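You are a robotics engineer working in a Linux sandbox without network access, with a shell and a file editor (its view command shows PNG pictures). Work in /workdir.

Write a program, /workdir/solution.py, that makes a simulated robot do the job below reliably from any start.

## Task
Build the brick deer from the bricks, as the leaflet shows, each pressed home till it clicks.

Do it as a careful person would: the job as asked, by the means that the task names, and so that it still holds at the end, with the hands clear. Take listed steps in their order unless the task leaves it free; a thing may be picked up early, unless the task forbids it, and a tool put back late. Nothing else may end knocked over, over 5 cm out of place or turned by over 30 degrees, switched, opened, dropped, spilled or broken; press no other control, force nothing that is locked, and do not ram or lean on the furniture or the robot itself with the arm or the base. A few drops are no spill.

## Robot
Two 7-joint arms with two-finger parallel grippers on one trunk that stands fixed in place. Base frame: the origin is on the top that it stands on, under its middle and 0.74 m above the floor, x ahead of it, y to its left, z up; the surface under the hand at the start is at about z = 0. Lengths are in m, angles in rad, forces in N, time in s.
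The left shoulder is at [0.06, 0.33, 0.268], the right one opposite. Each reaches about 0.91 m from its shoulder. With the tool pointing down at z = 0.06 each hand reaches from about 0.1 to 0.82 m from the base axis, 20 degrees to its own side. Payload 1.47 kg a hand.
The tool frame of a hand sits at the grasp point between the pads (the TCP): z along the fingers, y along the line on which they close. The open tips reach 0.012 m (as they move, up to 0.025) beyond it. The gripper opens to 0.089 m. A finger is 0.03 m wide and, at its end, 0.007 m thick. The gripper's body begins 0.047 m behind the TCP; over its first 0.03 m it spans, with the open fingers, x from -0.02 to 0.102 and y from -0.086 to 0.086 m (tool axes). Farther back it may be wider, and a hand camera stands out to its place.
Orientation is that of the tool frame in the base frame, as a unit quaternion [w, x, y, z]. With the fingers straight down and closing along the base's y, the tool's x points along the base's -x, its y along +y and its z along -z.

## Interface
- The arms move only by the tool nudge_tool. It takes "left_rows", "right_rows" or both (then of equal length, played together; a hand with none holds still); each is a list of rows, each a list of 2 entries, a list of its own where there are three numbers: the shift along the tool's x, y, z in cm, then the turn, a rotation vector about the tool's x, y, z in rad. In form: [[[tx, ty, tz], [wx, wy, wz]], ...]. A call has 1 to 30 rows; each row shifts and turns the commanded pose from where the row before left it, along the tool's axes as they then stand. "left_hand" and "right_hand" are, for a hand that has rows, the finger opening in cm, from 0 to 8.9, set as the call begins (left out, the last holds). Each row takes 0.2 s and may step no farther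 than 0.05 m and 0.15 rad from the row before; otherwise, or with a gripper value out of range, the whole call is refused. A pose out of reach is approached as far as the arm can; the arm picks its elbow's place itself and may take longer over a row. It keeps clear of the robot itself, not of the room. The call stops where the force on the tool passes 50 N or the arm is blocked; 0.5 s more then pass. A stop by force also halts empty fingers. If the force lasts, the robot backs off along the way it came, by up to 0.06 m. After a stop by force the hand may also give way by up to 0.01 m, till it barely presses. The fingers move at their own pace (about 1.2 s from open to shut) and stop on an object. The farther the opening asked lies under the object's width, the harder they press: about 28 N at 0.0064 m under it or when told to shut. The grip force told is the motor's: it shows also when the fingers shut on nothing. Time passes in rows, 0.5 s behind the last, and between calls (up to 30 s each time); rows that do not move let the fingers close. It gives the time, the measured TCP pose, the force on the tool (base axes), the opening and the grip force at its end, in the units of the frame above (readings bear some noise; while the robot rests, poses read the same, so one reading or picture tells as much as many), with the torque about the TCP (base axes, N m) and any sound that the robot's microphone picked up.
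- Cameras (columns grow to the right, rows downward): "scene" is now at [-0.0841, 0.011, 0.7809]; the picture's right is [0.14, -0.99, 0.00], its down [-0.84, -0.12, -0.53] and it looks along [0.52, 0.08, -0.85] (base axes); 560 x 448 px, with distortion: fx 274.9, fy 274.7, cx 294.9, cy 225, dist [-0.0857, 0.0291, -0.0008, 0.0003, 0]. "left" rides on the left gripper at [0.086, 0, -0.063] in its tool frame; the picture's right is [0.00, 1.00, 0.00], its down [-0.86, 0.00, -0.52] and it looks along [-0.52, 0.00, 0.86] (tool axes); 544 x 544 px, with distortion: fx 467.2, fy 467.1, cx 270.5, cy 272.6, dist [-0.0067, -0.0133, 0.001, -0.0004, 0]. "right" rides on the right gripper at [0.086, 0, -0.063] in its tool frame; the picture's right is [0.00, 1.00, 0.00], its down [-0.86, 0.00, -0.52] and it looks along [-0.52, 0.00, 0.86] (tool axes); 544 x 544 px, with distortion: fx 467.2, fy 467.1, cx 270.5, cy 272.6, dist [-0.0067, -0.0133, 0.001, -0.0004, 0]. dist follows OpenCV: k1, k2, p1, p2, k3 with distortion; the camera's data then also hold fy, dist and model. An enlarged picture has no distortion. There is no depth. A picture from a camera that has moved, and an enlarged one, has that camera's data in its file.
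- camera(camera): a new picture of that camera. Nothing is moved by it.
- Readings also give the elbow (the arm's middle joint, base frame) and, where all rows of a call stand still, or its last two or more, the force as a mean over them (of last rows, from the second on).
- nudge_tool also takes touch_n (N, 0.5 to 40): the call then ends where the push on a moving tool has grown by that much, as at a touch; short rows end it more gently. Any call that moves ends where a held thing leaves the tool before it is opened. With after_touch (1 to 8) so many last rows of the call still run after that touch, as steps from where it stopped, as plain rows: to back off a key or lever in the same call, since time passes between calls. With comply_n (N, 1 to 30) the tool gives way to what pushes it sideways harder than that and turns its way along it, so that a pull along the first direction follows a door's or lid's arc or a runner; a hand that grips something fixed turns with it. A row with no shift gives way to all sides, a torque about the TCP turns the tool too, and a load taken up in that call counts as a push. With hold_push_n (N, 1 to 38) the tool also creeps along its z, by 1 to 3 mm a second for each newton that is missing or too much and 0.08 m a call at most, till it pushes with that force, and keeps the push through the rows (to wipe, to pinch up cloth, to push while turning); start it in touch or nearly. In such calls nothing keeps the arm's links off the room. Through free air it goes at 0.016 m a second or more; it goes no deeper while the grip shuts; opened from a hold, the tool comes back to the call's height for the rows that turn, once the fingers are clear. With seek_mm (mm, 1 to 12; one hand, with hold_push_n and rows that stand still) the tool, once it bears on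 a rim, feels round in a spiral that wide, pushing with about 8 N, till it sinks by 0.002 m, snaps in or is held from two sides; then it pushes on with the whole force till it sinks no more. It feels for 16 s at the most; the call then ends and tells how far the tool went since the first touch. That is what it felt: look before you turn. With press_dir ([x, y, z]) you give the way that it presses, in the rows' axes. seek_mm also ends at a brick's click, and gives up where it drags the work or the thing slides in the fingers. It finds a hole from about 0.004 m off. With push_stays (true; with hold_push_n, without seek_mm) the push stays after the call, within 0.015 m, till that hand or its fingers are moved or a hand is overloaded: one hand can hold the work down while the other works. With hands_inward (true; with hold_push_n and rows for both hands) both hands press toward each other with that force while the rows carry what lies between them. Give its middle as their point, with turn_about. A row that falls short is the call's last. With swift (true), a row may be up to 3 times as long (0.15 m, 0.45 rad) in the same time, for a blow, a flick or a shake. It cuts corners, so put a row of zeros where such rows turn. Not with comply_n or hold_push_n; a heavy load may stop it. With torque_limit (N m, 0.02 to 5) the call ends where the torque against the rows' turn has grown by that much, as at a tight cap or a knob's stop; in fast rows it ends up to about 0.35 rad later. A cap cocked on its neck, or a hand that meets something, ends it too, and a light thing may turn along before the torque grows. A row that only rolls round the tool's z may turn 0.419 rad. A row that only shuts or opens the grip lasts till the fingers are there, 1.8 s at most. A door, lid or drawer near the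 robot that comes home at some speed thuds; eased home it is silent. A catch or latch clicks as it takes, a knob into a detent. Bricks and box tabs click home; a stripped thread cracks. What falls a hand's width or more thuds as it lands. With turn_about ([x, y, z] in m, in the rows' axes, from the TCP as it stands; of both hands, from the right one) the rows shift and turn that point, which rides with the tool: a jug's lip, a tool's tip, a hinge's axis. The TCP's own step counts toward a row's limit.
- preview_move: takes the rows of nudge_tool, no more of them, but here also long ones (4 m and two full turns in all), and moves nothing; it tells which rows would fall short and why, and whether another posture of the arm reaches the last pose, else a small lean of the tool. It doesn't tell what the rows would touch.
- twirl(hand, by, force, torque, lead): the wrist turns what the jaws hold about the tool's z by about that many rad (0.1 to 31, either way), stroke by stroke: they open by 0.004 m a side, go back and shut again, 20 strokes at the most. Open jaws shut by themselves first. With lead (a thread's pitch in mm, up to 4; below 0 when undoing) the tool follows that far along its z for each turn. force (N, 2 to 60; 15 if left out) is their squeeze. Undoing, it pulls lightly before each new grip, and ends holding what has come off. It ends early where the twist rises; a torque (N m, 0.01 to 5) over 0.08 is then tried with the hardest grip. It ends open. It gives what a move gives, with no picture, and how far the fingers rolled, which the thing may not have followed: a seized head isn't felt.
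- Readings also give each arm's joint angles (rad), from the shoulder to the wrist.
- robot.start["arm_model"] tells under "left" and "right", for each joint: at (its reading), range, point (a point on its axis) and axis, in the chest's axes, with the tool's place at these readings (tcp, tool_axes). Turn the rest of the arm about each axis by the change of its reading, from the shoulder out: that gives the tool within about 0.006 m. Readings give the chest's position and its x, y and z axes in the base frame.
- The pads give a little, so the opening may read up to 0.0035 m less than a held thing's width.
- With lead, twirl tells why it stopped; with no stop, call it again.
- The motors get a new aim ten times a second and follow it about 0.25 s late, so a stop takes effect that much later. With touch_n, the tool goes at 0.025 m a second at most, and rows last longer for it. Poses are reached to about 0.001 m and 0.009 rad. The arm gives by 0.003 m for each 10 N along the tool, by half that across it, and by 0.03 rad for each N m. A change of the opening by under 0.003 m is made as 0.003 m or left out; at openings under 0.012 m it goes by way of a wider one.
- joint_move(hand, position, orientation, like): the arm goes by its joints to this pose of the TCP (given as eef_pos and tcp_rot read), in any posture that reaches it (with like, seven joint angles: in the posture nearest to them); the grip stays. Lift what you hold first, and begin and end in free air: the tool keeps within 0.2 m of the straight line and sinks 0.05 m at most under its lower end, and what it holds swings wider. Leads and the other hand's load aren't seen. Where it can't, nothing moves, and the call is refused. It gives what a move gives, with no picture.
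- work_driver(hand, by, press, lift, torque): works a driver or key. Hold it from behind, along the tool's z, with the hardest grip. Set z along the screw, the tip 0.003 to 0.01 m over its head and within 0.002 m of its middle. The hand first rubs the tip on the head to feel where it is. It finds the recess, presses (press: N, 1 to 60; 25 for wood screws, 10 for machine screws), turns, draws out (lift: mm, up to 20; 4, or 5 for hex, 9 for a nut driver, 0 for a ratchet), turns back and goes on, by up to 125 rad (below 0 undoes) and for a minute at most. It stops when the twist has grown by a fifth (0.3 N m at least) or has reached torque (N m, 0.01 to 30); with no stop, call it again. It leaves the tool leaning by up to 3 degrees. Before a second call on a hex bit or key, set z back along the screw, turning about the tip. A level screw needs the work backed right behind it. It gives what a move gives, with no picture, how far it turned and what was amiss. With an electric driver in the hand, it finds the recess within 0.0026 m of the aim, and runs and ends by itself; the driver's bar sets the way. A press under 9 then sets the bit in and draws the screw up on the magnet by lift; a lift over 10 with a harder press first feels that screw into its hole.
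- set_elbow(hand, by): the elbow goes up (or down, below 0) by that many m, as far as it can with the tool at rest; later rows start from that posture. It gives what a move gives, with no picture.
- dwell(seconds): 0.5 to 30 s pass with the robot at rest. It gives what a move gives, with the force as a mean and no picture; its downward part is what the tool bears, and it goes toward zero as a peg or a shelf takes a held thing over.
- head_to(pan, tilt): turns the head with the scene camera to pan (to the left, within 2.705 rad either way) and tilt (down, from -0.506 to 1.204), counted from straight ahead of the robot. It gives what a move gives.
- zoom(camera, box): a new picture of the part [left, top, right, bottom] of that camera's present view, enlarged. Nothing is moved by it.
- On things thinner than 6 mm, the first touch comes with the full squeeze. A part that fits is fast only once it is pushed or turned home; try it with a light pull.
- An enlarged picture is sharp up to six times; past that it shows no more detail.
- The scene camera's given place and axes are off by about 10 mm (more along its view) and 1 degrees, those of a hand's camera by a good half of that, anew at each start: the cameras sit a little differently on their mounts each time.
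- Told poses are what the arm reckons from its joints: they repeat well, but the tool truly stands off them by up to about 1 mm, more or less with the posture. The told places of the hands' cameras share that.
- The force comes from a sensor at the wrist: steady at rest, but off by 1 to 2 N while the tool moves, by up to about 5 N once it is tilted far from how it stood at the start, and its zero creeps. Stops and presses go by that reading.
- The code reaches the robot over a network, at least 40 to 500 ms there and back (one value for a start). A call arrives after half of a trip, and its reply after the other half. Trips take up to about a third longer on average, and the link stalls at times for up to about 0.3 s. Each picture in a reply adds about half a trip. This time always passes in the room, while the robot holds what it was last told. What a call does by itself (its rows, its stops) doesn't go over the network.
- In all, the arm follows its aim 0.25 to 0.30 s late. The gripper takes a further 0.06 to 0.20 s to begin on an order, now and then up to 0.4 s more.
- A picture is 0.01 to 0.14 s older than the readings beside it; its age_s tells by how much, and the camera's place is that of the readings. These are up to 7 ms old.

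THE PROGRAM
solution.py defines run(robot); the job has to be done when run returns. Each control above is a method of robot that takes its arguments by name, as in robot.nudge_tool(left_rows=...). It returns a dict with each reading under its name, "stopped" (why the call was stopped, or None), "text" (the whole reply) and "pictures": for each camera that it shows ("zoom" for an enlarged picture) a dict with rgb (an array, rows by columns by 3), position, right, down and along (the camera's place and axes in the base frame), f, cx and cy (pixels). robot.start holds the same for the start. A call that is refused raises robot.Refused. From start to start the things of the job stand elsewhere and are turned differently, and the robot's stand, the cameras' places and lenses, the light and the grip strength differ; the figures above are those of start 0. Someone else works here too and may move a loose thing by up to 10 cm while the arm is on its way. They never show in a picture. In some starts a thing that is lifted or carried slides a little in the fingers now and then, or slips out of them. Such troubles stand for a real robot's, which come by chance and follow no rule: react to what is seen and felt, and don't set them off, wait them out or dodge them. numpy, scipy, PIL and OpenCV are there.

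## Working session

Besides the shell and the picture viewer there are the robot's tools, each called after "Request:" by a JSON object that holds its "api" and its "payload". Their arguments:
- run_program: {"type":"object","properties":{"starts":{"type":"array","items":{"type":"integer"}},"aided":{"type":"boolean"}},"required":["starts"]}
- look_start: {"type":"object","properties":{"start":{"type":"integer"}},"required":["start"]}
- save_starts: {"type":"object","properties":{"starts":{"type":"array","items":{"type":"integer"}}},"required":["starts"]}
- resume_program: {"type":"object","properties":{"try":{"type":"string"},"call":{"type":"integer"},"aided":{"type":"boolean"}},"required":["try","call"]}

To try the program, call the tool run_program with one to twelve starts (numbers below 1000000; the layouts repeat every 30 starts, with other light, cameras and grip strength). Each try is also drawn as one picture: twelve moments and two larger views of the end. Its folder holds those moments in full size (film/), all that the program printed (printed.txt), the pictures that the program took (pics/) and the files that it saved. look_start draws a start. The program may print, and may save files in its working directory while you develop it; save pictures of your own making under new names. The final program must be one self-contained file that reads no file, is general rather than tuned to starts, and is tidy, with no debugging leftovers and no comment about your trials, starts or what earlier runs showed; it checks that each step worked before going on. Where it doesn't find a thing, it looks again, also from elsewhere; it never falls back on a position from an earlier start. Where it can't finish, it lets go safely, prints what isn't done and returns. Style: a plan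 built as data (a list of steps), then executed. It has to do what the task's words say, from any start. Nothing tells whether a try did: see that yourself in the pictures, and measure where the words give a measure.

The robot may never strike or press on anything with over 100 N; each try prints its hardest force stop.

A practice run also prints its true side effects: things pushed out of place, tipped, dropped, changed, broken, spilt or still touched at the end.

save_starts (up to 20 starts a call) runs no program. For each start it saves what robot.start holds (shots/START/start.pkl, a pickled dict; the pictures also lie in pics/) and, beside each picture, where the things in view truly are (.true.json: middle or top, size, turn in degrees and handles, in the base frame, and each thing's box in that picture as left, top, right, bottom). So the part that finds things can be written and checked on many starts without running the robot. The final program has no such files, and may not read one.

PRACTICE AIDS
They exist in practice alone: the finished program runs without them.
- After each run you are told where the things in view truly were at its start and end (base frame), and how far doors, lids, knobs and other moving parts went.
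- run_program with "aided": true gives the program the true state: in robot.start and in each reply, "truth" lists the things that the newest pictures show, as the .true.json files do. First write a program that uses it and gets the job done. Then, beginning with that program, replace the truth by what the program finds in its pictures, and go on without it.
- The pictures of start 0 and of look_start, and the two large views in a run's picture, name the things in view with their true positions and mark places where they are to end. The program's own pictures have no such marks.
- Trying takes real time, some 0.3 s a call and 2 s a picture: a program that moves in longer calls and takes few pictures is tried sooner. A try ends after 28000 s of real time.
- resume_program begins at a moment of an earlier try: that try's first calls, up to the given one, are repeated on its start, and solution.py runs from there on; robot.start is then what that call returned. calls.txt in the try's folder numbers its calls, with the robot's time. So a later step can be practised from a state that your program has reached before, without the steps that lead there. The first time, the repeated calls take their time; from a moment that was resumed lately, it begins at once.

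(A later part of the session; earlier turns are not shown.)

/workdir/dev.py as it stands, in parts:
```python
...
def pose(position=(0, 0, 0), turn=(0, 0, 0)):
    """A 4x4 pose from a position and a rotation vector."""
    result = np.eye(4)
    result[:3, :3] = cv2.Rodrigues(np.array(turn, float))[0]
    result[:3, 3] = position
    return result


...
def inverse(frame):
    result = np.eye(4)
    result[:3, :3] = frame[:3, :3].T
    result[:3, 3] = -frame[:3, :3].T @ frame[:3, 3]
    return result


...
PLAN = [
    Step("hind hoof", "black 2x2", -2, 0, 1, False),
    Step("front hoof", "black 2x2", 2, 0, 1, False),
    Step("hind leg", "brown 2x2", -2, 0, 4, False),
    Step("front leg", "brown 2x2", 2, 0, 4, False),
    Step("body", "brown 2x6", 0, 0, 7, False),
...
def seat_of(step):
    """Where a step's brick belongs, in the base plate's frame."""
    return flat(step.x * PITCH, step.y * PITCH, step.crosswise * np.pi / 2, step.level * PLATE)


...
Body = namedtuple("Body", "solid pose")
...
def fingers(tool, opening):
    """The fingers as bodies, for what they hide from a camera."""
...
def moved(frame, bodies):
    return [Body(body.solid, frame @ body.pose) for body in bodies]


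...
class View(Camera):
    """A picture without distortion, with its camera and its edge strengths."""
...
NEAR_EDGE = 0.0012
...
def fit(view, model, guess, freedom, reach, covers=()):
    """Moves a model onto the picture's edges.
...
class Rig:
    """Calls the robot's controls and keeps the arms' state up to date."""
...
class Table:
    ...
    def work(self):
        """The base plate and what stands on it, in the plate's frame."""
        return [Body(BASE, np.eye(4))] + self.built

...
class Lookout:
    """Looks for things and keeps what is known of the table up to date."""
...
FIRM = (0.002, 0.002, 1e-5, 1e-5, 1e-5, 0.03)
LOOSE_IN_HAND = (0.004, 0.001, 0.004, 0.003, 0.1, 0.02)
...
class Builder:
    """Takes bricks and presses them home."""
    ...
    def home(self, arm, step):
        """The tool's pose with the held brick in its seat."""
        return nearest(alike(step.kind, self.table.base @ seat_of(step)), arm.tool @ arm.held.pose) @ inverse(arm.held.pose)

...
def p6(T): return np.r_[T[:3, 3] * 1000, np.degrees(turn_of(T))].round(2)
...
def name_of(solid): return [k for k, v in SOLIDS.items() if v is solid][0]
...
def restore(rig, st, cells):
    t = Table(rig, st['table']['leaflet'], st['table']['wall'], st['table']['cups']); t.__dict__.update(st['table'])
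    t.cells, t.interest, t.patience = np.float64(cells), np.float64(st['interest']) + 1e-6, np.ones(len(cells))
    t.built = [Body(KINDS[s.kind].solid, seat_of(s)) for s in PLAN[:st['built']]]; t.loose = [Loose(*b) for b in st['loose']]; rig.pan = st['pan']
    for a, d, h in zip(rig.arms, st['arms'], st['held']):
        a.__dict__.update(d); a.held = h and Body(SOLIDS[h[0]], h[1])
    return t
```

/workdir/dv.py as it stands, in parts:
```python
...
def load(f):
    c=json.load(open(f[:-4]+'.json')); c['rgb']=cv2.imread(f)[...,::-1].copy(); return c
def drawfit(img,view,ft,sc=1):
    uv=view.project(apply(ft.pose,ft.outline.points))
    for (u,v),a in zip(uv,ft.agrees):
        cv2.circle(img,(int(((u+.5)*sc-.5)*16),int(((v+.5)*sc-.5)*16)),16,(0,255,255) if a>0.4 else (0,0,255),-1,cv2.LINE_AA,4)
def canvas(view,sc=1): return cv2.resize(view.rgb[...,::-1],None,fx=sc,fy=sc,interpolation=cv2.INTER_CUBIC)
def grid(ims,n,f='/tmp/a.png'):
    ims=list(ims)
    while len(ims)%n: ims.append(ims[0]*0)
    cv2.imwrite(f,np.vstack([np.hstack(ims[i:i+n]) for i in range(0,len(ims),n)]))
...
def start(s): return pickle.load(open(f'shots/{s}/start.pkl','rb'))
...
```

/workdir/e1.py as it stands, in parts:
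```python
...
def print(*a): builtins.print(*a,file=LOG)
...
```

Request:
{"api": "run_program", "payload": {"starts": [0,22,25]}}

```text
start 0: the program ran to its end; ended at 956 s after 522 calls; force stops 0; side effects: none; picture: runs/021_start0/film.png
truly, at the start (base frame, m): green base plate middle [0.468, 0.031, 0.005], turned 8.0 degrees; black two-by-two brick middle [0.276, 0.102, 0.012], turned -90.0 degrees; black two-by-two brick middle [0.648, 0.003, 0.012], turned 15.0 degrees; brown two-by-two brick middle [0.197, 0.099, 0.012], turned -179.0 degrees; brown two-by-two brick middle [0.838, -0.197, 0.012], turned 128.0 degrees; brown two-by-six brick middle [0.212, -0.011, 0.012], turned 40.0 degrees; white two-by-two sloped brick middle [0.635, 0.242, 0.012], turned -117.0 degrees; white two-by-two brick middle [0.675, -0.059, 0.012], turned -5.0 degrees; brown two-by-two brick middle [0.614, -0.115, 0.012], turned -20.0 degrees; brown two-by-three brick middle [0.757, -0.084, 0.012], turned -57.0 degrees; brown two-by-four building plate middle [0.5, -0.116, 0.005], turned -19.0 degrees; beige one-by-two brick middle [0.735, -0.012, 0.012], turned -51.0 degrees; beige one-by-two brick middle [0.455, 0.172, 0.012], turned 44.0 degrees; beige one-by-four building plate middle [0.403, -0.161, 0.005], turned 116.0 degrees; beige one-by-four building plate middle [0.743, 0.126, 0.005], turned -24.0 degrees; leaflet middle [0.434, -0.35, 0.133], turned 178.0 degrees
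truly, at the end (base frame, m): green base plate middle [0.475, 0.026, 0.005], turned 8.0 degrees; black two-by-two brick middle [0.443, 0.021, 0.018], turned 8.0 degrees; black two-by-two brick middle [0.506, 0.03, 0.018], turned -172.0 degrees; brown two-by-two brick middle [0.506, 0.03, 0.037], turned 98.0 degrees; brown two-by-two brick middle [0.506, 0.03, 0.095], turned -82.0 degrees; brown two-by-six brick middle [0.475, 0.026, 0.057], turned 8.0 degrees; white two-by-two sloped brick middle [0.443, 0.021, 0.076], turned 8.0 degrees; white two-by-two brick middle [0.506, 0.03, 0.076], turned 98.0 degrees; brown two-by-two brick middle [0.443, 0.021, 0.037], turned 98.0 degrees; brown two-by-three brick middle [0.514, 0.031, 0.114], turned -172.0 degrees; brown two-by-four building plate middle [0.506, 0.03, 0.127], turned -82.0 degrees; beige one-by-two brick middle [0.503, 0.054, 0.14], turned 8.0 degrees; beige one-by-two brick middle [0.51, 0.007, 0.14], turned -172.0 degrees; beige one-by-four building plate middle [0.51, 0.007, 0.153], turned 8.0 degrees; beige one-by-four building plate middle [0.503, 0.054, 0.153], turned -172.0 degrees

start 22: the program crashed; ended at 340 s after 207 calls; force stops 0; side effects: buck is still touched; picture: runs/021_start22/film.png
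truly, at the start (base frame, m): green base plate middle [0.355, 0.142, 0.005], turned 141.0 degrees; black two-by-two brick middle [0.365, 0.303, 0.012], turned -22.0 degrees; black two-by-two brick middle [0.483, 0.63, 0.012], turned 156.0 degrees; brown two-by-two brick middle [0.193, -0.138, 0.012], turned 61.0 degrees; brown two-by-two brick middle [0.381, 0.441, 0.012], turned 2.0 degrees; brown two-by-six brick middle [0.048, 0.122, 0.012], turned -41.0 degrees; white two-by-two sloped brick middle [0.677, 0.266, 0.012], turned 21.0 degrees; white two-by-two brick middle [0.65, 0.338, 0.012], turned 69.0 degrees; brown two-by-two brick middle [0.505, 0.205, 0.012], turned -141.0 degrees; brown two-by-three brick middle [0.481, 0.487, 0.012], turned 6.0 degrees; brown two-by-four building plate middle [0.193, 0.2, 0.005], turned 116.0 degrees; beige one-by-two brick middle [0.585, 0.518, 0.012], turned -41.0 degrees; beige one-by-two brick middle [0.25, 0.359, 0.012], turned 15.0 degrees; beige one-by-four building plate middle [0.195, 0.004, 0.005], turned -82.0 degrees; beige one-by-four building plate middle [0.442, 0.384, 0.005], turned 80.0 degrees; leaflet middle [0.517, -0.033, 0.133], turned -136.0 degrees
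truly, at the end (base frame, m): green base plate middle [0.359, 0.139, 0.005], turned 142.0 degrees; black two-by-two brick middle [0.333, 0.159, 0.018], turned 52.0 degrees; black two-by-two brick middle [0.384, 0.12, 0.018], turned 52.0 degrees; brown two-by-two brick middle [0.384, 0.12, 0.037], turned -128.0 degrees; brown two-by-two brick middle [0.333, 0.159, 0.037], turned -38.0 degrees; brown two-by-six brick middle [0.36, 0.137, 0.061], turned 142.0 degrees; white two-by-two brick middle [0.65, 0.338, 0.012], turned 69.0 degrees; brown two-by-three brick middle [0.481, 0.487, 0.012], turned 6.0 degrees; brown two-by-four building plate middle [0.193, 0.2, 0.005], turned 116.0 degrees; beige one-by-two brick middle [0.585, 0.518, 0.012], turned -41.0 degrees; beige one-by-two brick middle [0.25, 0.359, 0.012], turned 15.0 degrees; beige one-by-four building plate middle [0.195, 0.004, 0.005], turned -82.0 degrees; beige one-by-four building plate middle [0.442, 0.384, 0.005], turned 80.0 degrees; leaflet middle [0.517, -0.033, 0.133], turned -136.0 degrees
Traceback (most recent call last):
  File "solution.py", line 1802, in run
    builder.build(step)
    ~~~~~~~~~~~~~^^^^^^
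  File "solution.py", line 1772, in build
    return self.put(take.arm, step)
           ~~~~~~~~^^^^^^^^^^^^^^^^
  File "solution.py", line 1729, in put
    before, home = home, self.sight(arm, step)
                         ~~~~~~~~~~^^^^^^^^^^^
  File "solution.py", line 1684, in sight
    arm.held = Body(arm.held.solid, self.see_held(arm, view))
                                    ~~~~~~~~~~~~~^^^^^^^^^^^
  File "solution.py", line 1661, in see_held
    raise Setback(f"the {self.carried} is not to be made out in the hand")
<run_path>.Setback: the brown 2x6 is not to be made out in the hand

During handling of the above exception, another exception occurred:

Traceback (most recent call last):
  File "solution.py", line 1806, in run
    builder.recover()
    ~~~~~~~~~~~~~~~^^
  File "solution.py", line 1782, in recover
    raise RuntimeError("holding")  #dev
    ^^^^^^^^^^^^^^^^^^^^^^^^^^^^^
RuntimeError: holding

start 25: the program crashed; ended at 148 s after 94 calls; force stops 0; side effects: buck is still touched; picture: runs/021_start25/film.png
truly, at the start (base frame, m): green base plate middle [0.245, -0.048, 0.005], turned -87.0 degrees; black two-by-two brick middle [0.314, -0.203, 0.012], turned -99.0 degrees; black two-by-two brick middle [0.455, 0.302, 0.012], turned -166.0 degrees; brown two-by-two brick middle [0.415, -0.155, 0.012], turned -82.0 degrees; brown two-by-two brick middle [0.286, 0.314, 0.012], turned -147.0 degrees; brown two-by-six brick middle [0.379, -0.371, 0.012], turned 116.0 degrees; white two-by-two sloped brick middle [0.35, 0.042, 0.012], turned -95.0 degrees; white two-by-two brick middle [0.249, 0.257, 0.012], turned 164.0 degrees; brown two-by-two brick middle [0.304, 0.101, 0.012], turned 85.0 degrees; brown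 two-by-three brick middle [0.455, 0.077, 0.012], turned -47.0 degrees; brown two-by-four building plate middle [0.34, -0.066, 0.005], turned -65.0 degrees; beige one-by-two brick middle [0.409, -0.008, 0.012], turned 107.0 degrees; beige one-by-two brick middle [0.233, 0.066, 0.012], turned -157.0 degrees; beige one-by-four building plate middle [0.134, -0.078, 0.005], turned 43.0 degrees; beige one-by-four building plate middle [0.475, 0.391, 0.005], turned 10.0 degrees; leaflet middle [0.663, 0.024, 0.133], turned -90.0 degrees
truly, at the end (base frame, m): green base plate middle [0.249, -0.056, 0.005], turned -87.0 degrees; black two-by-two brick middle [0.248, -0.085, 0.027], turned -88.0 degrees; black two-by-two brick middle [0.455, 0.302, 0.012], turned -166.0 degrees; brown two-by-two brick middle [0.286, 0.314, 0.012], turned -147.0 degrees; brown two-by-six brick middle [0.379, -0.371, 0.012], turned 116.0 degrees; white two-by-two sloped brick middle [0.35, 0.042, 0.012], turned -95.0 degrees; white two-by-two brick middle [0.249, 0.257, 0.012], turned 164.0 degrees; brown two-by-two brick middle [0.304, 0.101, 0.012], turned 85.0 degrees; brown two-by-four building plate middle [0.34, -0.066, 0.005], turned -65.0 degrees; beige one-by-two brick middle [0.233, 0.066, 0.012], turned -157.0 degrees; beige one-by-four building plate middle [0.134, -0.078, 0.005], turned 43.0 degrees; beige one-by-four building plate middle [0.475, 0.391, 0.005], turned 10.0 degrees; leaflet middle [0.663, 0.024, 0.133], turned -90.0 degrees
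Traceback (most recent call last):
  File "solution.py", line 1802, in run
    builder.build(step)
    ~~~~~~~~~~~~~^^^^^^
  File "solution.py", line 1772, in build
    return self.put(take.arm, step)
           ~~~~~~~~^^^^^^^^^^^^^^^^
  File "solution.py", line 1729, in put
    before, home = home, self.sight(arm, step)
                         ~~~~~~~~~~^^^^^^^^^^^
  File "solution.py", line 1685, in sight
    self.see_seat(arm, view, step)
    ~~~~~~~~~~~~~^^^^^^^^^^^^^^^^^
  File "solution.py", line 1675, in see_seat
    raise BaseMoved("the work is not where it was")
<run_path>.BaseMoved: the work is not where it was

During handling of the above exception, another exception occurred:

Traceback (most recent call last):
  File "solution.py", line 1806, in run
    builder.recover()
    ~~~~~~~~~~~~~~~^^
  File "solution.py", line 1782, in recover
    raise RuntimeError("holding")  #dev
    ^^^^^^^^^^^^^^^^^^^^^^^^^^^^^
RuntimeError: holding
```

```bash
cd /workdir
sed -n '/STEP hind hoof/,$p' runs/021_start25/log.txt | grep -v "travel\|survey " | cut -c1-150; echo; sed -n '/STEP body/,$p' runs/021_start22/log.txt | grep -v "travel\|survey " | cut -c1-150
```

```text
STEP hind hoof call 38
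 take black 2x2 left [ 314.66 -203.78   -0.01   -0.     -0.     80.92] 0.0 0.032 0.0
  gripped 0.0316 [-0.29  0.35 -0.33 -0.06 -0.08  0.32] [ 0.  -0.1  0.5]
  seat firm [-0.18  1.58  0.    0.   -0.   -0.25] 0.75 free [-0.36 -0.07  0.92  0.21  0.28  0.05] 0.8
  held firm [-1.33  0.08 -0.   -0.    0.    0.35] 0.44 free [-1.37  0.01 -0.14  0.01  0.98  0.35] 0.47
  seat firm [ 0.93 -0.6   0.    0.    0.    0.11] 0.52 free [-0.48  0.14  1.02  0.33  0.13  0.  ] 0.71
  at [ 0.21  0.27 -0.09  0.25  0.01  0.61] [0.2 0.1 0.5]
   press [-0.6 -0.6  2.2] [ 0.53 -0.41 -4.09  0.25  0.01  0.61] []
   press [ 0.4 -0.3  5.4] [ 0.43 -0.42 -4.09  0.16  0.09  0.61] []
   press [ 1.2 -1.   6.1] [-0.08 -0.05 -4.19 -0.15 -0.24  0.61] []
   press [ 1.1 -2.2  7.7] [-0.28 -0.06 -4.19  0.01 -0.08  0.61] []
   press [ 0.9 -1.4  9.9] [-0.19  0.05 -4.19  0.09 -0.16  0.45] []
   press [ 0.6 -0.5 12.2] [-0.19  0.05 -4.19  0.09 -0.16  0.45] []
   press [-0.3 -1.2 13.3] [-0.18 -0.05 -4.19  0.02 -0.4   0.61] []
   press [ 1.  -2.3 14.4] [-0.19  0.05 -4.19  0.02 -0.4   0.61] []
   press [-0.1 -0.3 17.1] [-0.19  0.05 -4.19  0.02 -0.4   0.61] []
   press [-0.4 -0.8 20. ] [-0.19  0.05 -4.19  0.02 -0.4   0.61] []
   press [-0.3 -0.8 21.9] [-0.09  0.15 -4.19  0.18 -0.56  0.61] []
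   press [ 0.1 -1.  22.3] [-0.1   0.25 -4.19  0.18 -0.56  0.61] []
   press [-1.2  0.  26.1] [-0.19  0.15 -4.09  0.18 -0.56  0.61] []
   ease [-1.   4.2 12.6] [ 1.53 -0.26 -3.99  0.35 -0.72  0.45]
   ease [-0.3  1.7  4.5] [ 3.47 -0.97 -3.99  0.18 -0.4   0.45]
   ease [-0.9  1.   2.7] [ 3.99 -1.34 -3.79  0.1  -0.48  0.61]
  held firm [ 0.05 -0.1   0.    0.    0.   -0.29] 0.41 free [ 0.07 -0.12 -0.12  0.01  0.98 -0.24] 0.44
  seat firm [-3.62 -1.07  0.    0.    0.    0.04] 0.42 free [-0.57  0.18  1.22  0.32  0.15 -0.06] 0.67
  held firm [ 0.26 -0.25 -0.    0.    0.    0.21] 0.44 free [ 0.56 -0.29 -0.38  0.    0.71  0.29] 0.48
  seat firm [-0.14 -0.06  0.    0.    0.   -0.04] 0.49 free [-0.54  0.07  1.1   0.31  0.18  0.02] 0.7
  at [ 0.24 -0.6  -0.79  0.    0.09  0.04] [0.1 0.3 0.3]
  at [0.19 0.3  0.21 0.   0.09 0.04] [0.  0.5 0.2]
   press [-0.4  0.7  2.7] [ 0.9   0.13 -3.89  0.    0.09  0.04] []
   press [ 0.1 -0.8  5.5] [ 0.29  0.3  -4.09  0.08  0.33 -0.12] []
   press [ 0.  -0.6  7.4] [ 0.29  0.3  -4.09  0.16  0.41 -0.12] []
   press [ 0.7 -1.4  8. ] [ 0.08  0.39 -4.09 -0.    0.25  0.04] []
   press [ 0.   0.1 12.3] [ 0.18  0.4  -4.09  0.    0.09 -0.12] []
   press [ 0.9 -1.2 13. ] [ 0.28  0.4  -3.99  0.01 -0.08  0.04] []
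   press [ 0.6 -3.  14.1] [ 0.38  0.41 -3.99  0.01 -0.24  0.04] []
   press [ 1.5 -2.5 15.2] [ 0.38  0.41 -3.99  0.09 -0.32  0.04] []
   press [ 0.5 -2.3 17.8] [ 0.48  0.41 -3.99  0.09 -0.32  0.04] []
   press [ 1.4 -2.1 19.4] [ 0.48  0.41 -3.99  0.09 -0.16  0.04] []
   press [ 1.3 -0.8 21.7] [ 0.48  0.41 -3.99  0.09 -0.16  0.04] []
   press [-0.4 -1.6 23. ] [ 0.49  0.31 -3.89 -0.31 -0.25  0.04] []
   press [ 0.3 -2.9 21. ] [ 0.49  0.21 -3.79 -0.31 -0.25 -0.12] []
   press [ 1.9 -3.4 20.2] [ 0.5   0.11 -3.79 -0.32 -0.08 -0.12] []
   press [ 1.   0.5 25.2] [ 0.5   0.11 -3.79 -0.16 -0.08 -0.12] []
   ease [-2.2  3.2 13.3] [ 2.64 -0.78 -3.59 -0.31 -0.25 -0.12]
   ease [-0.9  2.3  7.9] [ 4.07 -1.32 -3.79  0.    0.09 -0.12]
   ease [-0.1 -0.1  0.9] [ 5.81 -2.03 -3.59  0.08  0.33 -0.12]
  held firm [-0.38  0.67 -0.   -0.    0.   -0.21] 0.39 free [ 0.11  0.68 -0.48 -0.01  0.43 -0.4 ] 0.44
  seat firm [-2.18 -1.94 -0.    0.   -0.   -0.04] 0.22 free [-0.26 -0.09  0.55  0.21  0.48  0.13] 0.23
SETBACK the work is not where it was

STEP body call 188
 take brown 2x6 right [ 49.55 122.65   0.07   0.    -0.01 138.34] 0.0 0.032 1.15
  gripped 0.0317 [-0.46 -0.3   0.56  0.11  0.01  0.15] [0.2 0.4 0.1]
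  seat firm [ 0.15 -0.37 -0.    0.   -0.   -0.6 ] 0.85 free [-0.02 -0.05  0.11 -0.   -0.38 -0.07] 0.88
  held firm [-1.09  1.85  0.   -0.   -0.    0.09] 0.22 free [-1.39  1.81  0.38  0.01  0.32  0.13] 0.24
SETBACK the brown 2x6 is not to be made out in the hand
```

View /workdir/runs/021_start0/film.png

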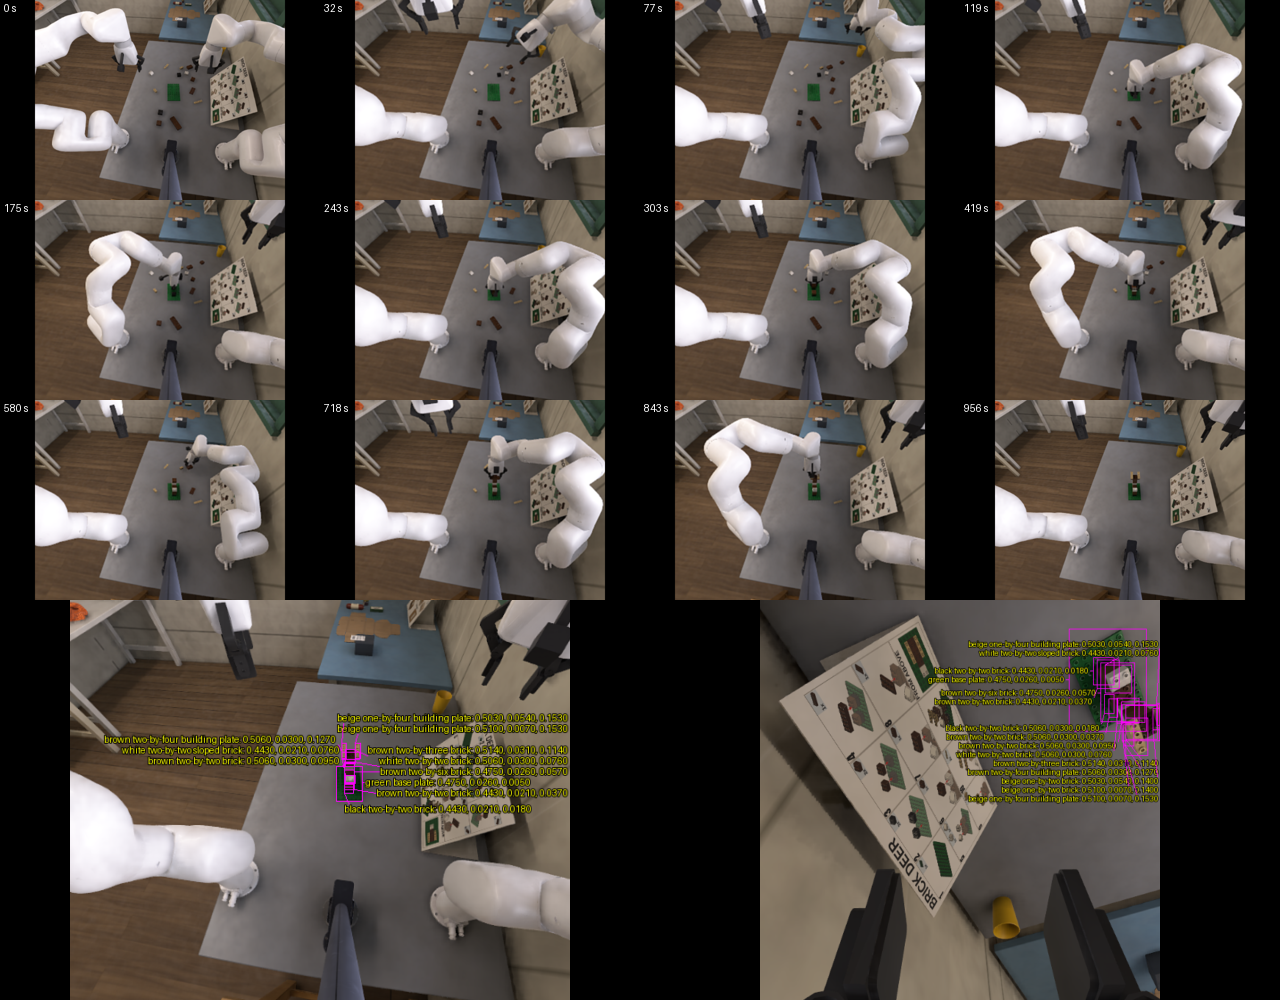

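```bash
cd /workdir && for d in runs/021_*; do stat -c '%n %y' $d/log.txt $d/pics | cut -c1-60; done; stat -c '%n %w' runs/021_start0 runs/021_start22 runs/021_start25 | cut -c1-60; grep "STEP\|click\|BIAS\|SETB\|firm" runs/021_start0/log.txt | awk '/STEP/{print; n=0; next} /click|BIAS|SETB/{print; next} {n++; if(n==2||n==3) print}' | cut -c1-135
```

```text
runs/021_start0/log.txt 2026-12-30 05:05:27.325147808 +0000
runs/021_start0/pics 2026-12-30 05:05:21.001842570 +0000
runs/021_start22/log.txt 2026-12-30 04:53:20.013125320 +0000
runs/021_start22/pics 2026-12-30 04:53:19.924608764 +0000
runs/021_start25/log.txt 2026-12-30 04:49:43.797118635 +0000
runs/021_start25/pics 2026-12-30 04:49:43.699073857 +0000
runs/021_start0 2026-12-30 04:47:02.541113649 +0000
runs/021_start22 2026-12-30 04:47:02.117113636 +0000
runs/021_start25 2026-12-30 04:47:02.113113636 +0000
STEP hind hoof call 39
  held firm [-2.47  1.   -0.   -0.    0.    0.25] 0.55 free [-2.35  1.04 -0.15 -0.01  0.06  0.1 ] 0.56
  seat firm [ 0.24 -0.38  0.    0.    0.   -0.03] 0.77 free [-0.15  0.06  0.3   0.18  0.    0.06] 0.81
   press [2.3 1.3 9.5] [ 0.74 -0.8  -0.01  0.43  0.52  0.14] ['heard: click']
  BIAS black 2x2 [-0.39  0.1  -0.1   0.45  0.29  0.52]
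STEP front hoof call 71
  held firm [-1.97 -0.4  -0.   -0.   -0.    0.17] 0.6 free [-1.73 -0.39 -0.16 -0.02 -0.74  0.11] 0.64
  seat firm [-0.28 -0.02 -0.   -0.   -0.   -0.03] 0.74 free [-0.01 -0.09 -0.13 -0.09 -0.06  0.01] 0.75
   press [ 1.  -0.1 12.4] [ 0.12 -0.08  0.2   0.32  0.2   0.07] ['heard: click']
  BIAS black 2x2 [-0.24  0.01  0.1   0.24  0.11  0.14]
STEP hind leg call 104
  held firm [-2.73  0.99 -0.   -0.    0.    0.01] 0.64 free [-3.39  1.03  0.43 -0.    0.97 -0.06] 0.67
  seat firm [ 0.22  0.1   0.    0.   -0.    0.02] 0.72 free [-0.1  -0.06  0.23  0.23  0.    0.08] 0.75
   press [ 1.3  1.  10.2] [ 0.27 -0.79 -0.09 -0.01  0.34 -0.11] ['heard: click']
  BIAS brown 2x2 [-0.29 -0.09 -0.09 -0.13  0.44 -0.17]
STEP front leg call 139
  held firm [-0.26 -1.04 -0.    0.    0.    0.51] 0.63 free [-0.28 -1.06 -0.08  0.    0.88  0.38] 0.7
  seat firm [-0.15 -0.03  0.   -0.   -0.   -0.04] 0.77 free [ 0.06  0.09  0.13 -0.26 -0.03  0.09] 0.79
   press [ 2.1  1.7 10. ] [-1.55  0.53 -0.05 -0.21 -0.47  0.46] ['heard: click']
  BIAS brown 2x2 [ 0.11 -0.25  0.05 -0.19 -0.7   0.19]
STEP body call 166
  held firm [ 0.24  0.44  0.   -0.   -0.   -0.12] 0.68 free [ 0.1   0.44  0.19 -0.03 -0.08 -0.14] 0.7
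  seat firm [ 0.    0.13  0.   -0.    0.   -0.04] 0.69 free [ 0.06  0.04  0.07 -0.17  0.24 -0.01] 0.71
   press [ 1.3  0.1 20.1] [-0.05 -0.45 -0.09  0.29 -0.77  0.06] ['heard: click']
  BIAS brown 2x6 [ 0.43  0.06 -0.19  0.38 -0.42  0.02]
STEP tail call 201
  held firm [-0.78  0.39  0.    0.   -0.   -0.41] 0.46 free [-1.57  0.45  0.62 -0.    0.78 -0.49] 0.5
  seat firm [-0.15 -0.16 -0.   -0.    0.   -0.  ] 0.83 free [-0.04 -0.   -0.15 -0.02 -0.06 -0.  ] 0.83
   press [ 0.2 -0.4  9.6] [-1.03 -0.67 -0.17  0.23 -0.03 -0.39] ['heard: click']
  BIAS white slope [-0.09  0.08  0.03  0.24 -0.15  0.11]
STEP chest call 228
  held firm [-3.19  1.04 -0.   -0.   -0.   -0.21] 0.69 free [-2.32  0.93 -0.77 -0.   -0.78 -0.07] 0.72
  seat firm [ 0.4  -0.23  0.    0.    0.    0.02] 0.69 free [-0.36 -0.01  0.35  0.07  0.38 -0.  ] 0.73
   press [0.9 0.5 9.2] [ 0.59 -0.83 -0.11 -0.12  0.14  0.17] ['heard: click']
  BIAS white 2x2 [-0.15  0.04 -0.11  0.11  0.04  0.04]
STEP neck call 258
  held firm [-0.61 -0.27 -0.   -0.    0.    0.18] 0.71 free [-0.69 -0.28  0.02 -0.01  0.21  0.18] 0.71
  seat firm [ 0.15  0.03 -0.    0.   -0.   -0.11] 0.75 free [-0.02 -0.04 -0.04  0.09 -0.07  0.05] 0.75
   press [ 0.5 -1.6  9.9] [ 0.71 -0.48  0.13  0.11  0.24 -0.26] ['heard: click']
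  BIAS brown 2x2 [-0.39 -0.06  0.34  0.04  0.16  0.05]
STEP head call 308
  held firm [-0.41  0.51 -0.   -0.   -0.    0.15] 0.58 free [-0.33  0.51 -0.08 -0.02 -0.18  0.13] 0.58
  seat firm [-0.47 -0.05  0.   -0.   -0.    0.01] 0.95 free [ 0.3   0.04  0.53 -0.03 -0.02 -0.01] 0.97
   press [ 3.1 -1.9 10.6] [-1.02 -0.5  -0.01  0.03 -0.3   0.03] ['heard: click']
  BIAS brown 2x3 [ 0.61  0.02 -0.3   0.27 -0.4   0.35]
STEP brow call 361
  held firm [-0.87 -0.74  0.    0.   -0.    0.09] 0.72 free [-0.58 -0.74 -0.13  0.01 -1.47  0.11] 0.74
  seat firm [ 0.    0.14 -0.    0.   -0.   -0.  ] 0.73 free [-0.02  0.21 -0.06  0.47  0.02  0.02] 0.79
   press [ 1.5  1.2 10.3] [-0.98  0.89 -0.01 -0.25 -0.2  -0.05] ['heard: click']
  BIAS brown 2x4 plate [-0.17 -0.01 -0.01 -0.12 -0.42  0.14]
STEP right antler's stem call 394
  held firm [-1.69 -1.15  0.   -0.    0.    0.21] 0.74 free [-2.63 -1.22  0.68  0.02  0.71  0.16] 0.79
  seat firm [-0.11  0.18  0.    0.   -0.    0.04] 0.71 free [-0.    0.01 -0.01  0.08 -0.   -0.04] 0.71
   press [1.3 0.6 7. ] [ 0.77  0.65 -0.38 -0.49 -0.17  0.45] ['heard: click']
  BIAS beige 1x2 [ 0.36 -0.46 -0.38 -0.5  -0.01 -0.18]
STEP left antler's stem call 421
  held firm [-0.16 -0.52  0.   -0.    0.    0.26] 0.64 free [-0.53 -0.5   0.36 -0.    0.25  0.24] 0.66
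  seat firm [ 0.17  0.43 -0.    0.    0.   -0.13] 0.63 free [ 0.19 -0.07 -0.23  0.11  0.23  0.04] 0.66
   press [ 1.6 -0.6  5. ] [ 0.53  0.35 -0.1   0.21  0.15  0.2 ] ['heard: click']
  BIAS beige 1x2 [-0.02 -0.14 -0.1   0.09  0.26  0.27]
STEP right antler's top call 464
SETBACK the beige 1x4 plate is not where it was
STEP right antler's top call 467
  held firm [-0.09 -0.76  0.   -0.   -0.   -0.02] 0.61 free [-0.16 -0.75  0.09 -0.   -0.12 -0.02] 0.61
  seat firm [ 0.04 -0.02 -0.   -0.    0.    0.1 ] 0.66 free [ 0.19  0.07 -0.29  0.07  0.06  0.03] 0.67
   press [ 0.9 -1.5  5.3] [ 0.55  0.62 -0.26 -0.01  0.06  0.45] ['heard: click']
  BIAS beige 1x4 plate [ 0.3  -0.26 -0.66 -0.14  0.28  0.26]
STEP left antler's top call 493
  held firm [ 1.04 -0.03  0.   -0.    0.   -0.03] 0.83 free [ 0.87 -0.03  0.13 -0.01  0.16 -0.03] 0.84
  seat firm [-0.09  0.41  0.    0.    0.    0.01] 0.65 free [ 0.09 -0.06  0.2   0.26  0.47 -0.03] 0.7
   press [-0.4  0.   7.4] [-0.56  0.33 -0.1  -0.21 -0.45 -0.19] ['heard: click']
  BIAS beige 1x4 plate [ 0.29  0.03 -0.1  -0.13 -0.52  0.14]
```

```bash
cd /workdir
cat > rp.py <<'E'
from dv import *
import dev
class R:
    class Refused(Exception): pass
class Run:
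    def __init__(self,d):
        self.d=d=glob.glob('runs/'+d+'*')[0] if not d.startswith('runs') else d; self.s=int(d.split('start')[1].split('_')[0]); self.st=[]
        with open(d+'/states.pkl','rb') as f:
            try:
                while 1: self.st.append(pickle.load(f))
            except EOFError: pass
        self.fs=sorted(glob.glob(d+'/pics/*.png'),key=lambda f:int(f.split('/')[-1].split('_')[0]))[-len(self.st):]
        k=self.s if os.path.exists(f'shots/{self.s}') else self.s%30
        self.start=start(k)
    def index(self,call): return int(np.argmin([abs(s['call']-call) for s in self.st]))
    def at(self,i):
        r=R(); r.start=self.start; rig=Rig(r); t=restore(rig,self.st[i],self.st[0]['cells']); lo=Lookout(rig,t); b=Builder(rig,t,lo)
        pic=load(self.fs[i]); rig.picture=lambda *a,**k: pic
        arm=min(rig.arms,key=lambda a:np.linalg.norm((a.tool@a.mount)[:3,3]-pic['position']))
        b.carried=arm.held and name_of(arm.held.solid)
        return rig,t,lo,b,arm,View(pic,arm.correction,arm.tint)
E
cat > t7.py <<'E'
from rp import *
rig,t,lo,b,a,v=Run('021_start22').at(-1)
cov=fingers(a.tool,a.opening); ims=[]
for r in (.004,.008):
    f=fit(v,[a.held],a.tool,FIRM,r,cov); f=fit(v,[a.held],f.pose,LOOSE_IN_HAND,NEAR_EDGE,cov); print(p6(inverse(a.tool)@f.pose),f.support); im=canvas(v,1.5); im=np.uint8(np.clip(im*1.6,0,255)); drawfit(im,v,f,1.5); ims.append(im)
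grid(ims,2)
E
python3 t7.py
```

```text
[-1.39  1.81  0.38  0.01  0.32  0.13] 0.23639469103163468
[-7.44  1.95 -0.44  0.   -0.37 -0.05] 0.3274211670665846
```

View /tmp/a.png

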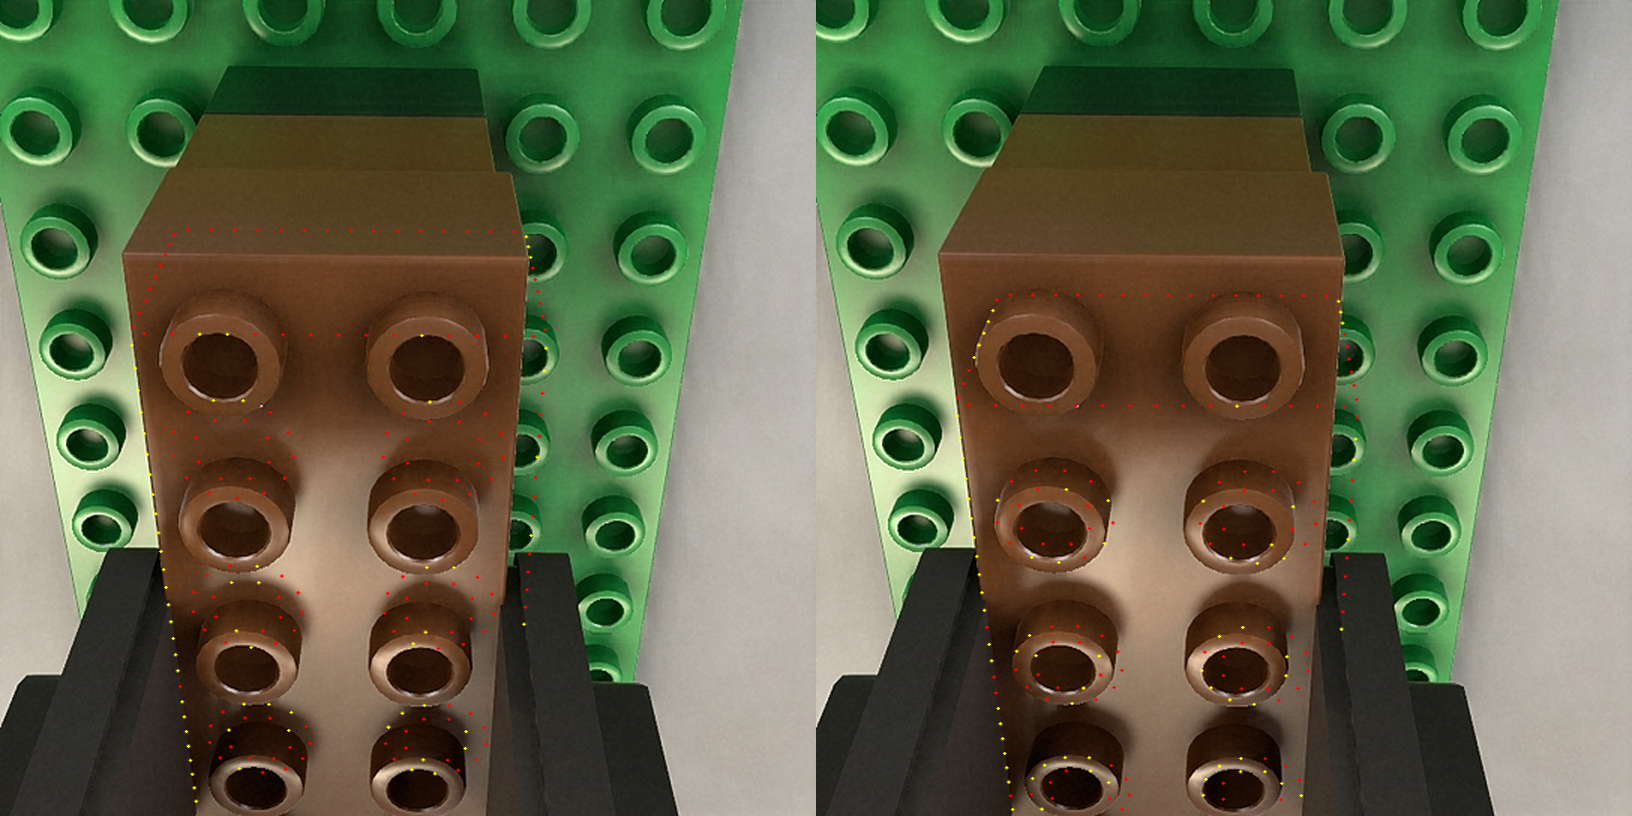

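```bash
cd /workdir && cat > t8.py <<'E'
from rp import *
def cases():
    for d in ('021_start0','021_start22'):
        r=Run(d)
        for i,s in enumerate(r.st):
            if 'zoom' in r.fs[i] and any(s['held']):
                rig,t,lo,b,a,v=r.at(i); st=PLAN[len(t.built)]
                if abs((b.home(a,st)-a.tool)[2,3])<.002: yield d,i,t,b,a,v,st
res={}
for d,i,t,b,a,v,st in cases():
    seat=seat_of(st); bodies=moved(inverse(seat),t.work()); cov=fingers(a.tool,a.opening); line=f'{st.kind:16s}'
    h0=fit(v,[a.held],a.tool,FIRM,.003,cov).pose
    for name,depth,fs,fh in (('A',.022,(.002,.002,.002,1e-5,1e-5,.03),(.002,.002,.002,1e-5,1e-5,.03)),('B',.022,(.002,.002,.002,.01,.01,.03),(.002,.002,.002,1e-5,.05,.03)),('C',.2,(.002,.002,.002,1e-5,1e-5,.03),(.002,.002,.002,1e-5,1e-5,.03)),('D',.2,(.002,.002,.002,.01,.01,.03),(.002,.002,.002,1e-5,.05,.03)),('F',.022,FIRM,FIRM)):
        up=[x for x in bodies if x.pose[2,3]+x.solid.high[2]>-depth]
        h=fit(v,[a.held],h0,fh,NEAR_EDGE,cov).pose@a.held.pose
        s=fit(v,up,t.base@seat,fs,.003,cov+[Body(a.held.solid,h)]).pose
        e=a.tool[:3,:3].T@(h-s)[:3,3]*1000; res.setdefault(name,[]).append(e); line+=f' {name} {e[0]:5.2f} {e[2]:5.2f}'
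    print(line,'y %.2f'%e[1])
for k,e in res.items(): print(k,np.mean(e,0).round(2),np.std(e,0).round(2),np.abs(e).max(0).round(2))
E
python3 t8.py
```

```text
black 2x2        A -0.40  0.09 B -0.35 -0.13 C -0.40  0.09 D -0.35 -0.13 F -0.23 -0.09 y -0.17
black 2x2        A -0.43  0.28 B -0.47  0.14 C -0.43  0.28 D -0.47  0.14 F -0.17  0.10 y -0.13
brown 2x2        A  0.23 -0.26 B  0.06  0.26 C  0.23 -0.26 D  0.06  0.26 F -0.04 -0.07 y -0.02
brown 2x2        A  0.14 -0.41 B -0.02  0.15 C  0.14 -0.41 D -0.02  0.15 F -0.29  0.05 y -0.13
brown 2x6        A -0.03 -0.02 B  0.10 -0.02 C  0.01 -0.26 D  0.14 -0.21 F  0.19 -0.18 y -0.16
white slope      A -0.42  0.25 B -0.41  0.23 C -0.33  0.11 D -0.31  0.18 F -0.17  0.03 y -0.06
white 2x2        A -0.16  0.19 B -0.29 -0.21 C -0.26  0.02 D -0.21 -0.24 F -0.12 -0.10 y -0.03
brown 2x2        A -0.26  0.24 B -0.23  0.30 C -0.47  0.28 D -0.29  0.25 F -0.30  0.34 y -0.08
brown 2x3        A -0.29  0.70 B -0.33  0.50 C -0.02  0.23 D -0.07  0.02 F  0.37 -0.31 y -0.15
brown 2x4 plate  A -0.24 -0.05 B -0.61  0.09 C -0.37  0.08 D -0.60 -0.08 F -0.32 -0.01 y 0.04
beige 1x2        A  0.01 -0.04 B -0.18  0.26 C -0.97  0.73 D -0.54  0.57 F  0.35 -0.37 y -0.17
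beige 1x2        A  0.21 -0.22 B  0.11  0.01 C -0.46  0.39 D -0.02  0.14 F  0.13 -0.11 y -0.19
beige 1x4 plate  A  0.07 -0.18 B -0.14 -0.20 C -0.15  0.22 D -0.12  0.03 F  0.43 -0.65 y -0.19
beige 1x4 plate  A -0.34  0.31 B -0.30  0.24 C -0.35  0.27 D -0.32  0.23 F  0.09 -0.09 y 0.08
black 2x2        A -0.54  0.05 B -0.52  0.22 C -0.54  0.05 D -0.52  0.22 F  0.07 -1.44 y 0.20
black 2x2        A -0.63 -0.15 B -0.60  0.14 C -0.63 -0.15 D -0.60  0.14 F  0.04 -1.65 y -0.32
brown 2x2        A -0.01  0.14 B -0.09  0.33 C -0.01  0.14 D -0.09  0.33 F  0.18 -0.98 y 0.17
A [-0.18 -0.03  0.05] [0.25 0.11 0.26] [0.63 0.23 0.7 ]
B [-0.25 -0.02  0.14] [0.23 0.11 0.19] [0.61 0.19 0.5 ]
C [-0.29 -0.1   0.11] [0.29 0.2  0.27] [0.97 0.58 0.73]
D [-0.25 -0.02  0.12] [0.23 0.1  0.2 ] [0.6  0.19 0.57]
F [ 0.01 -0.08 -0.33] [0.24 0.14 0.53] [0.43 0.32 1.65]
```

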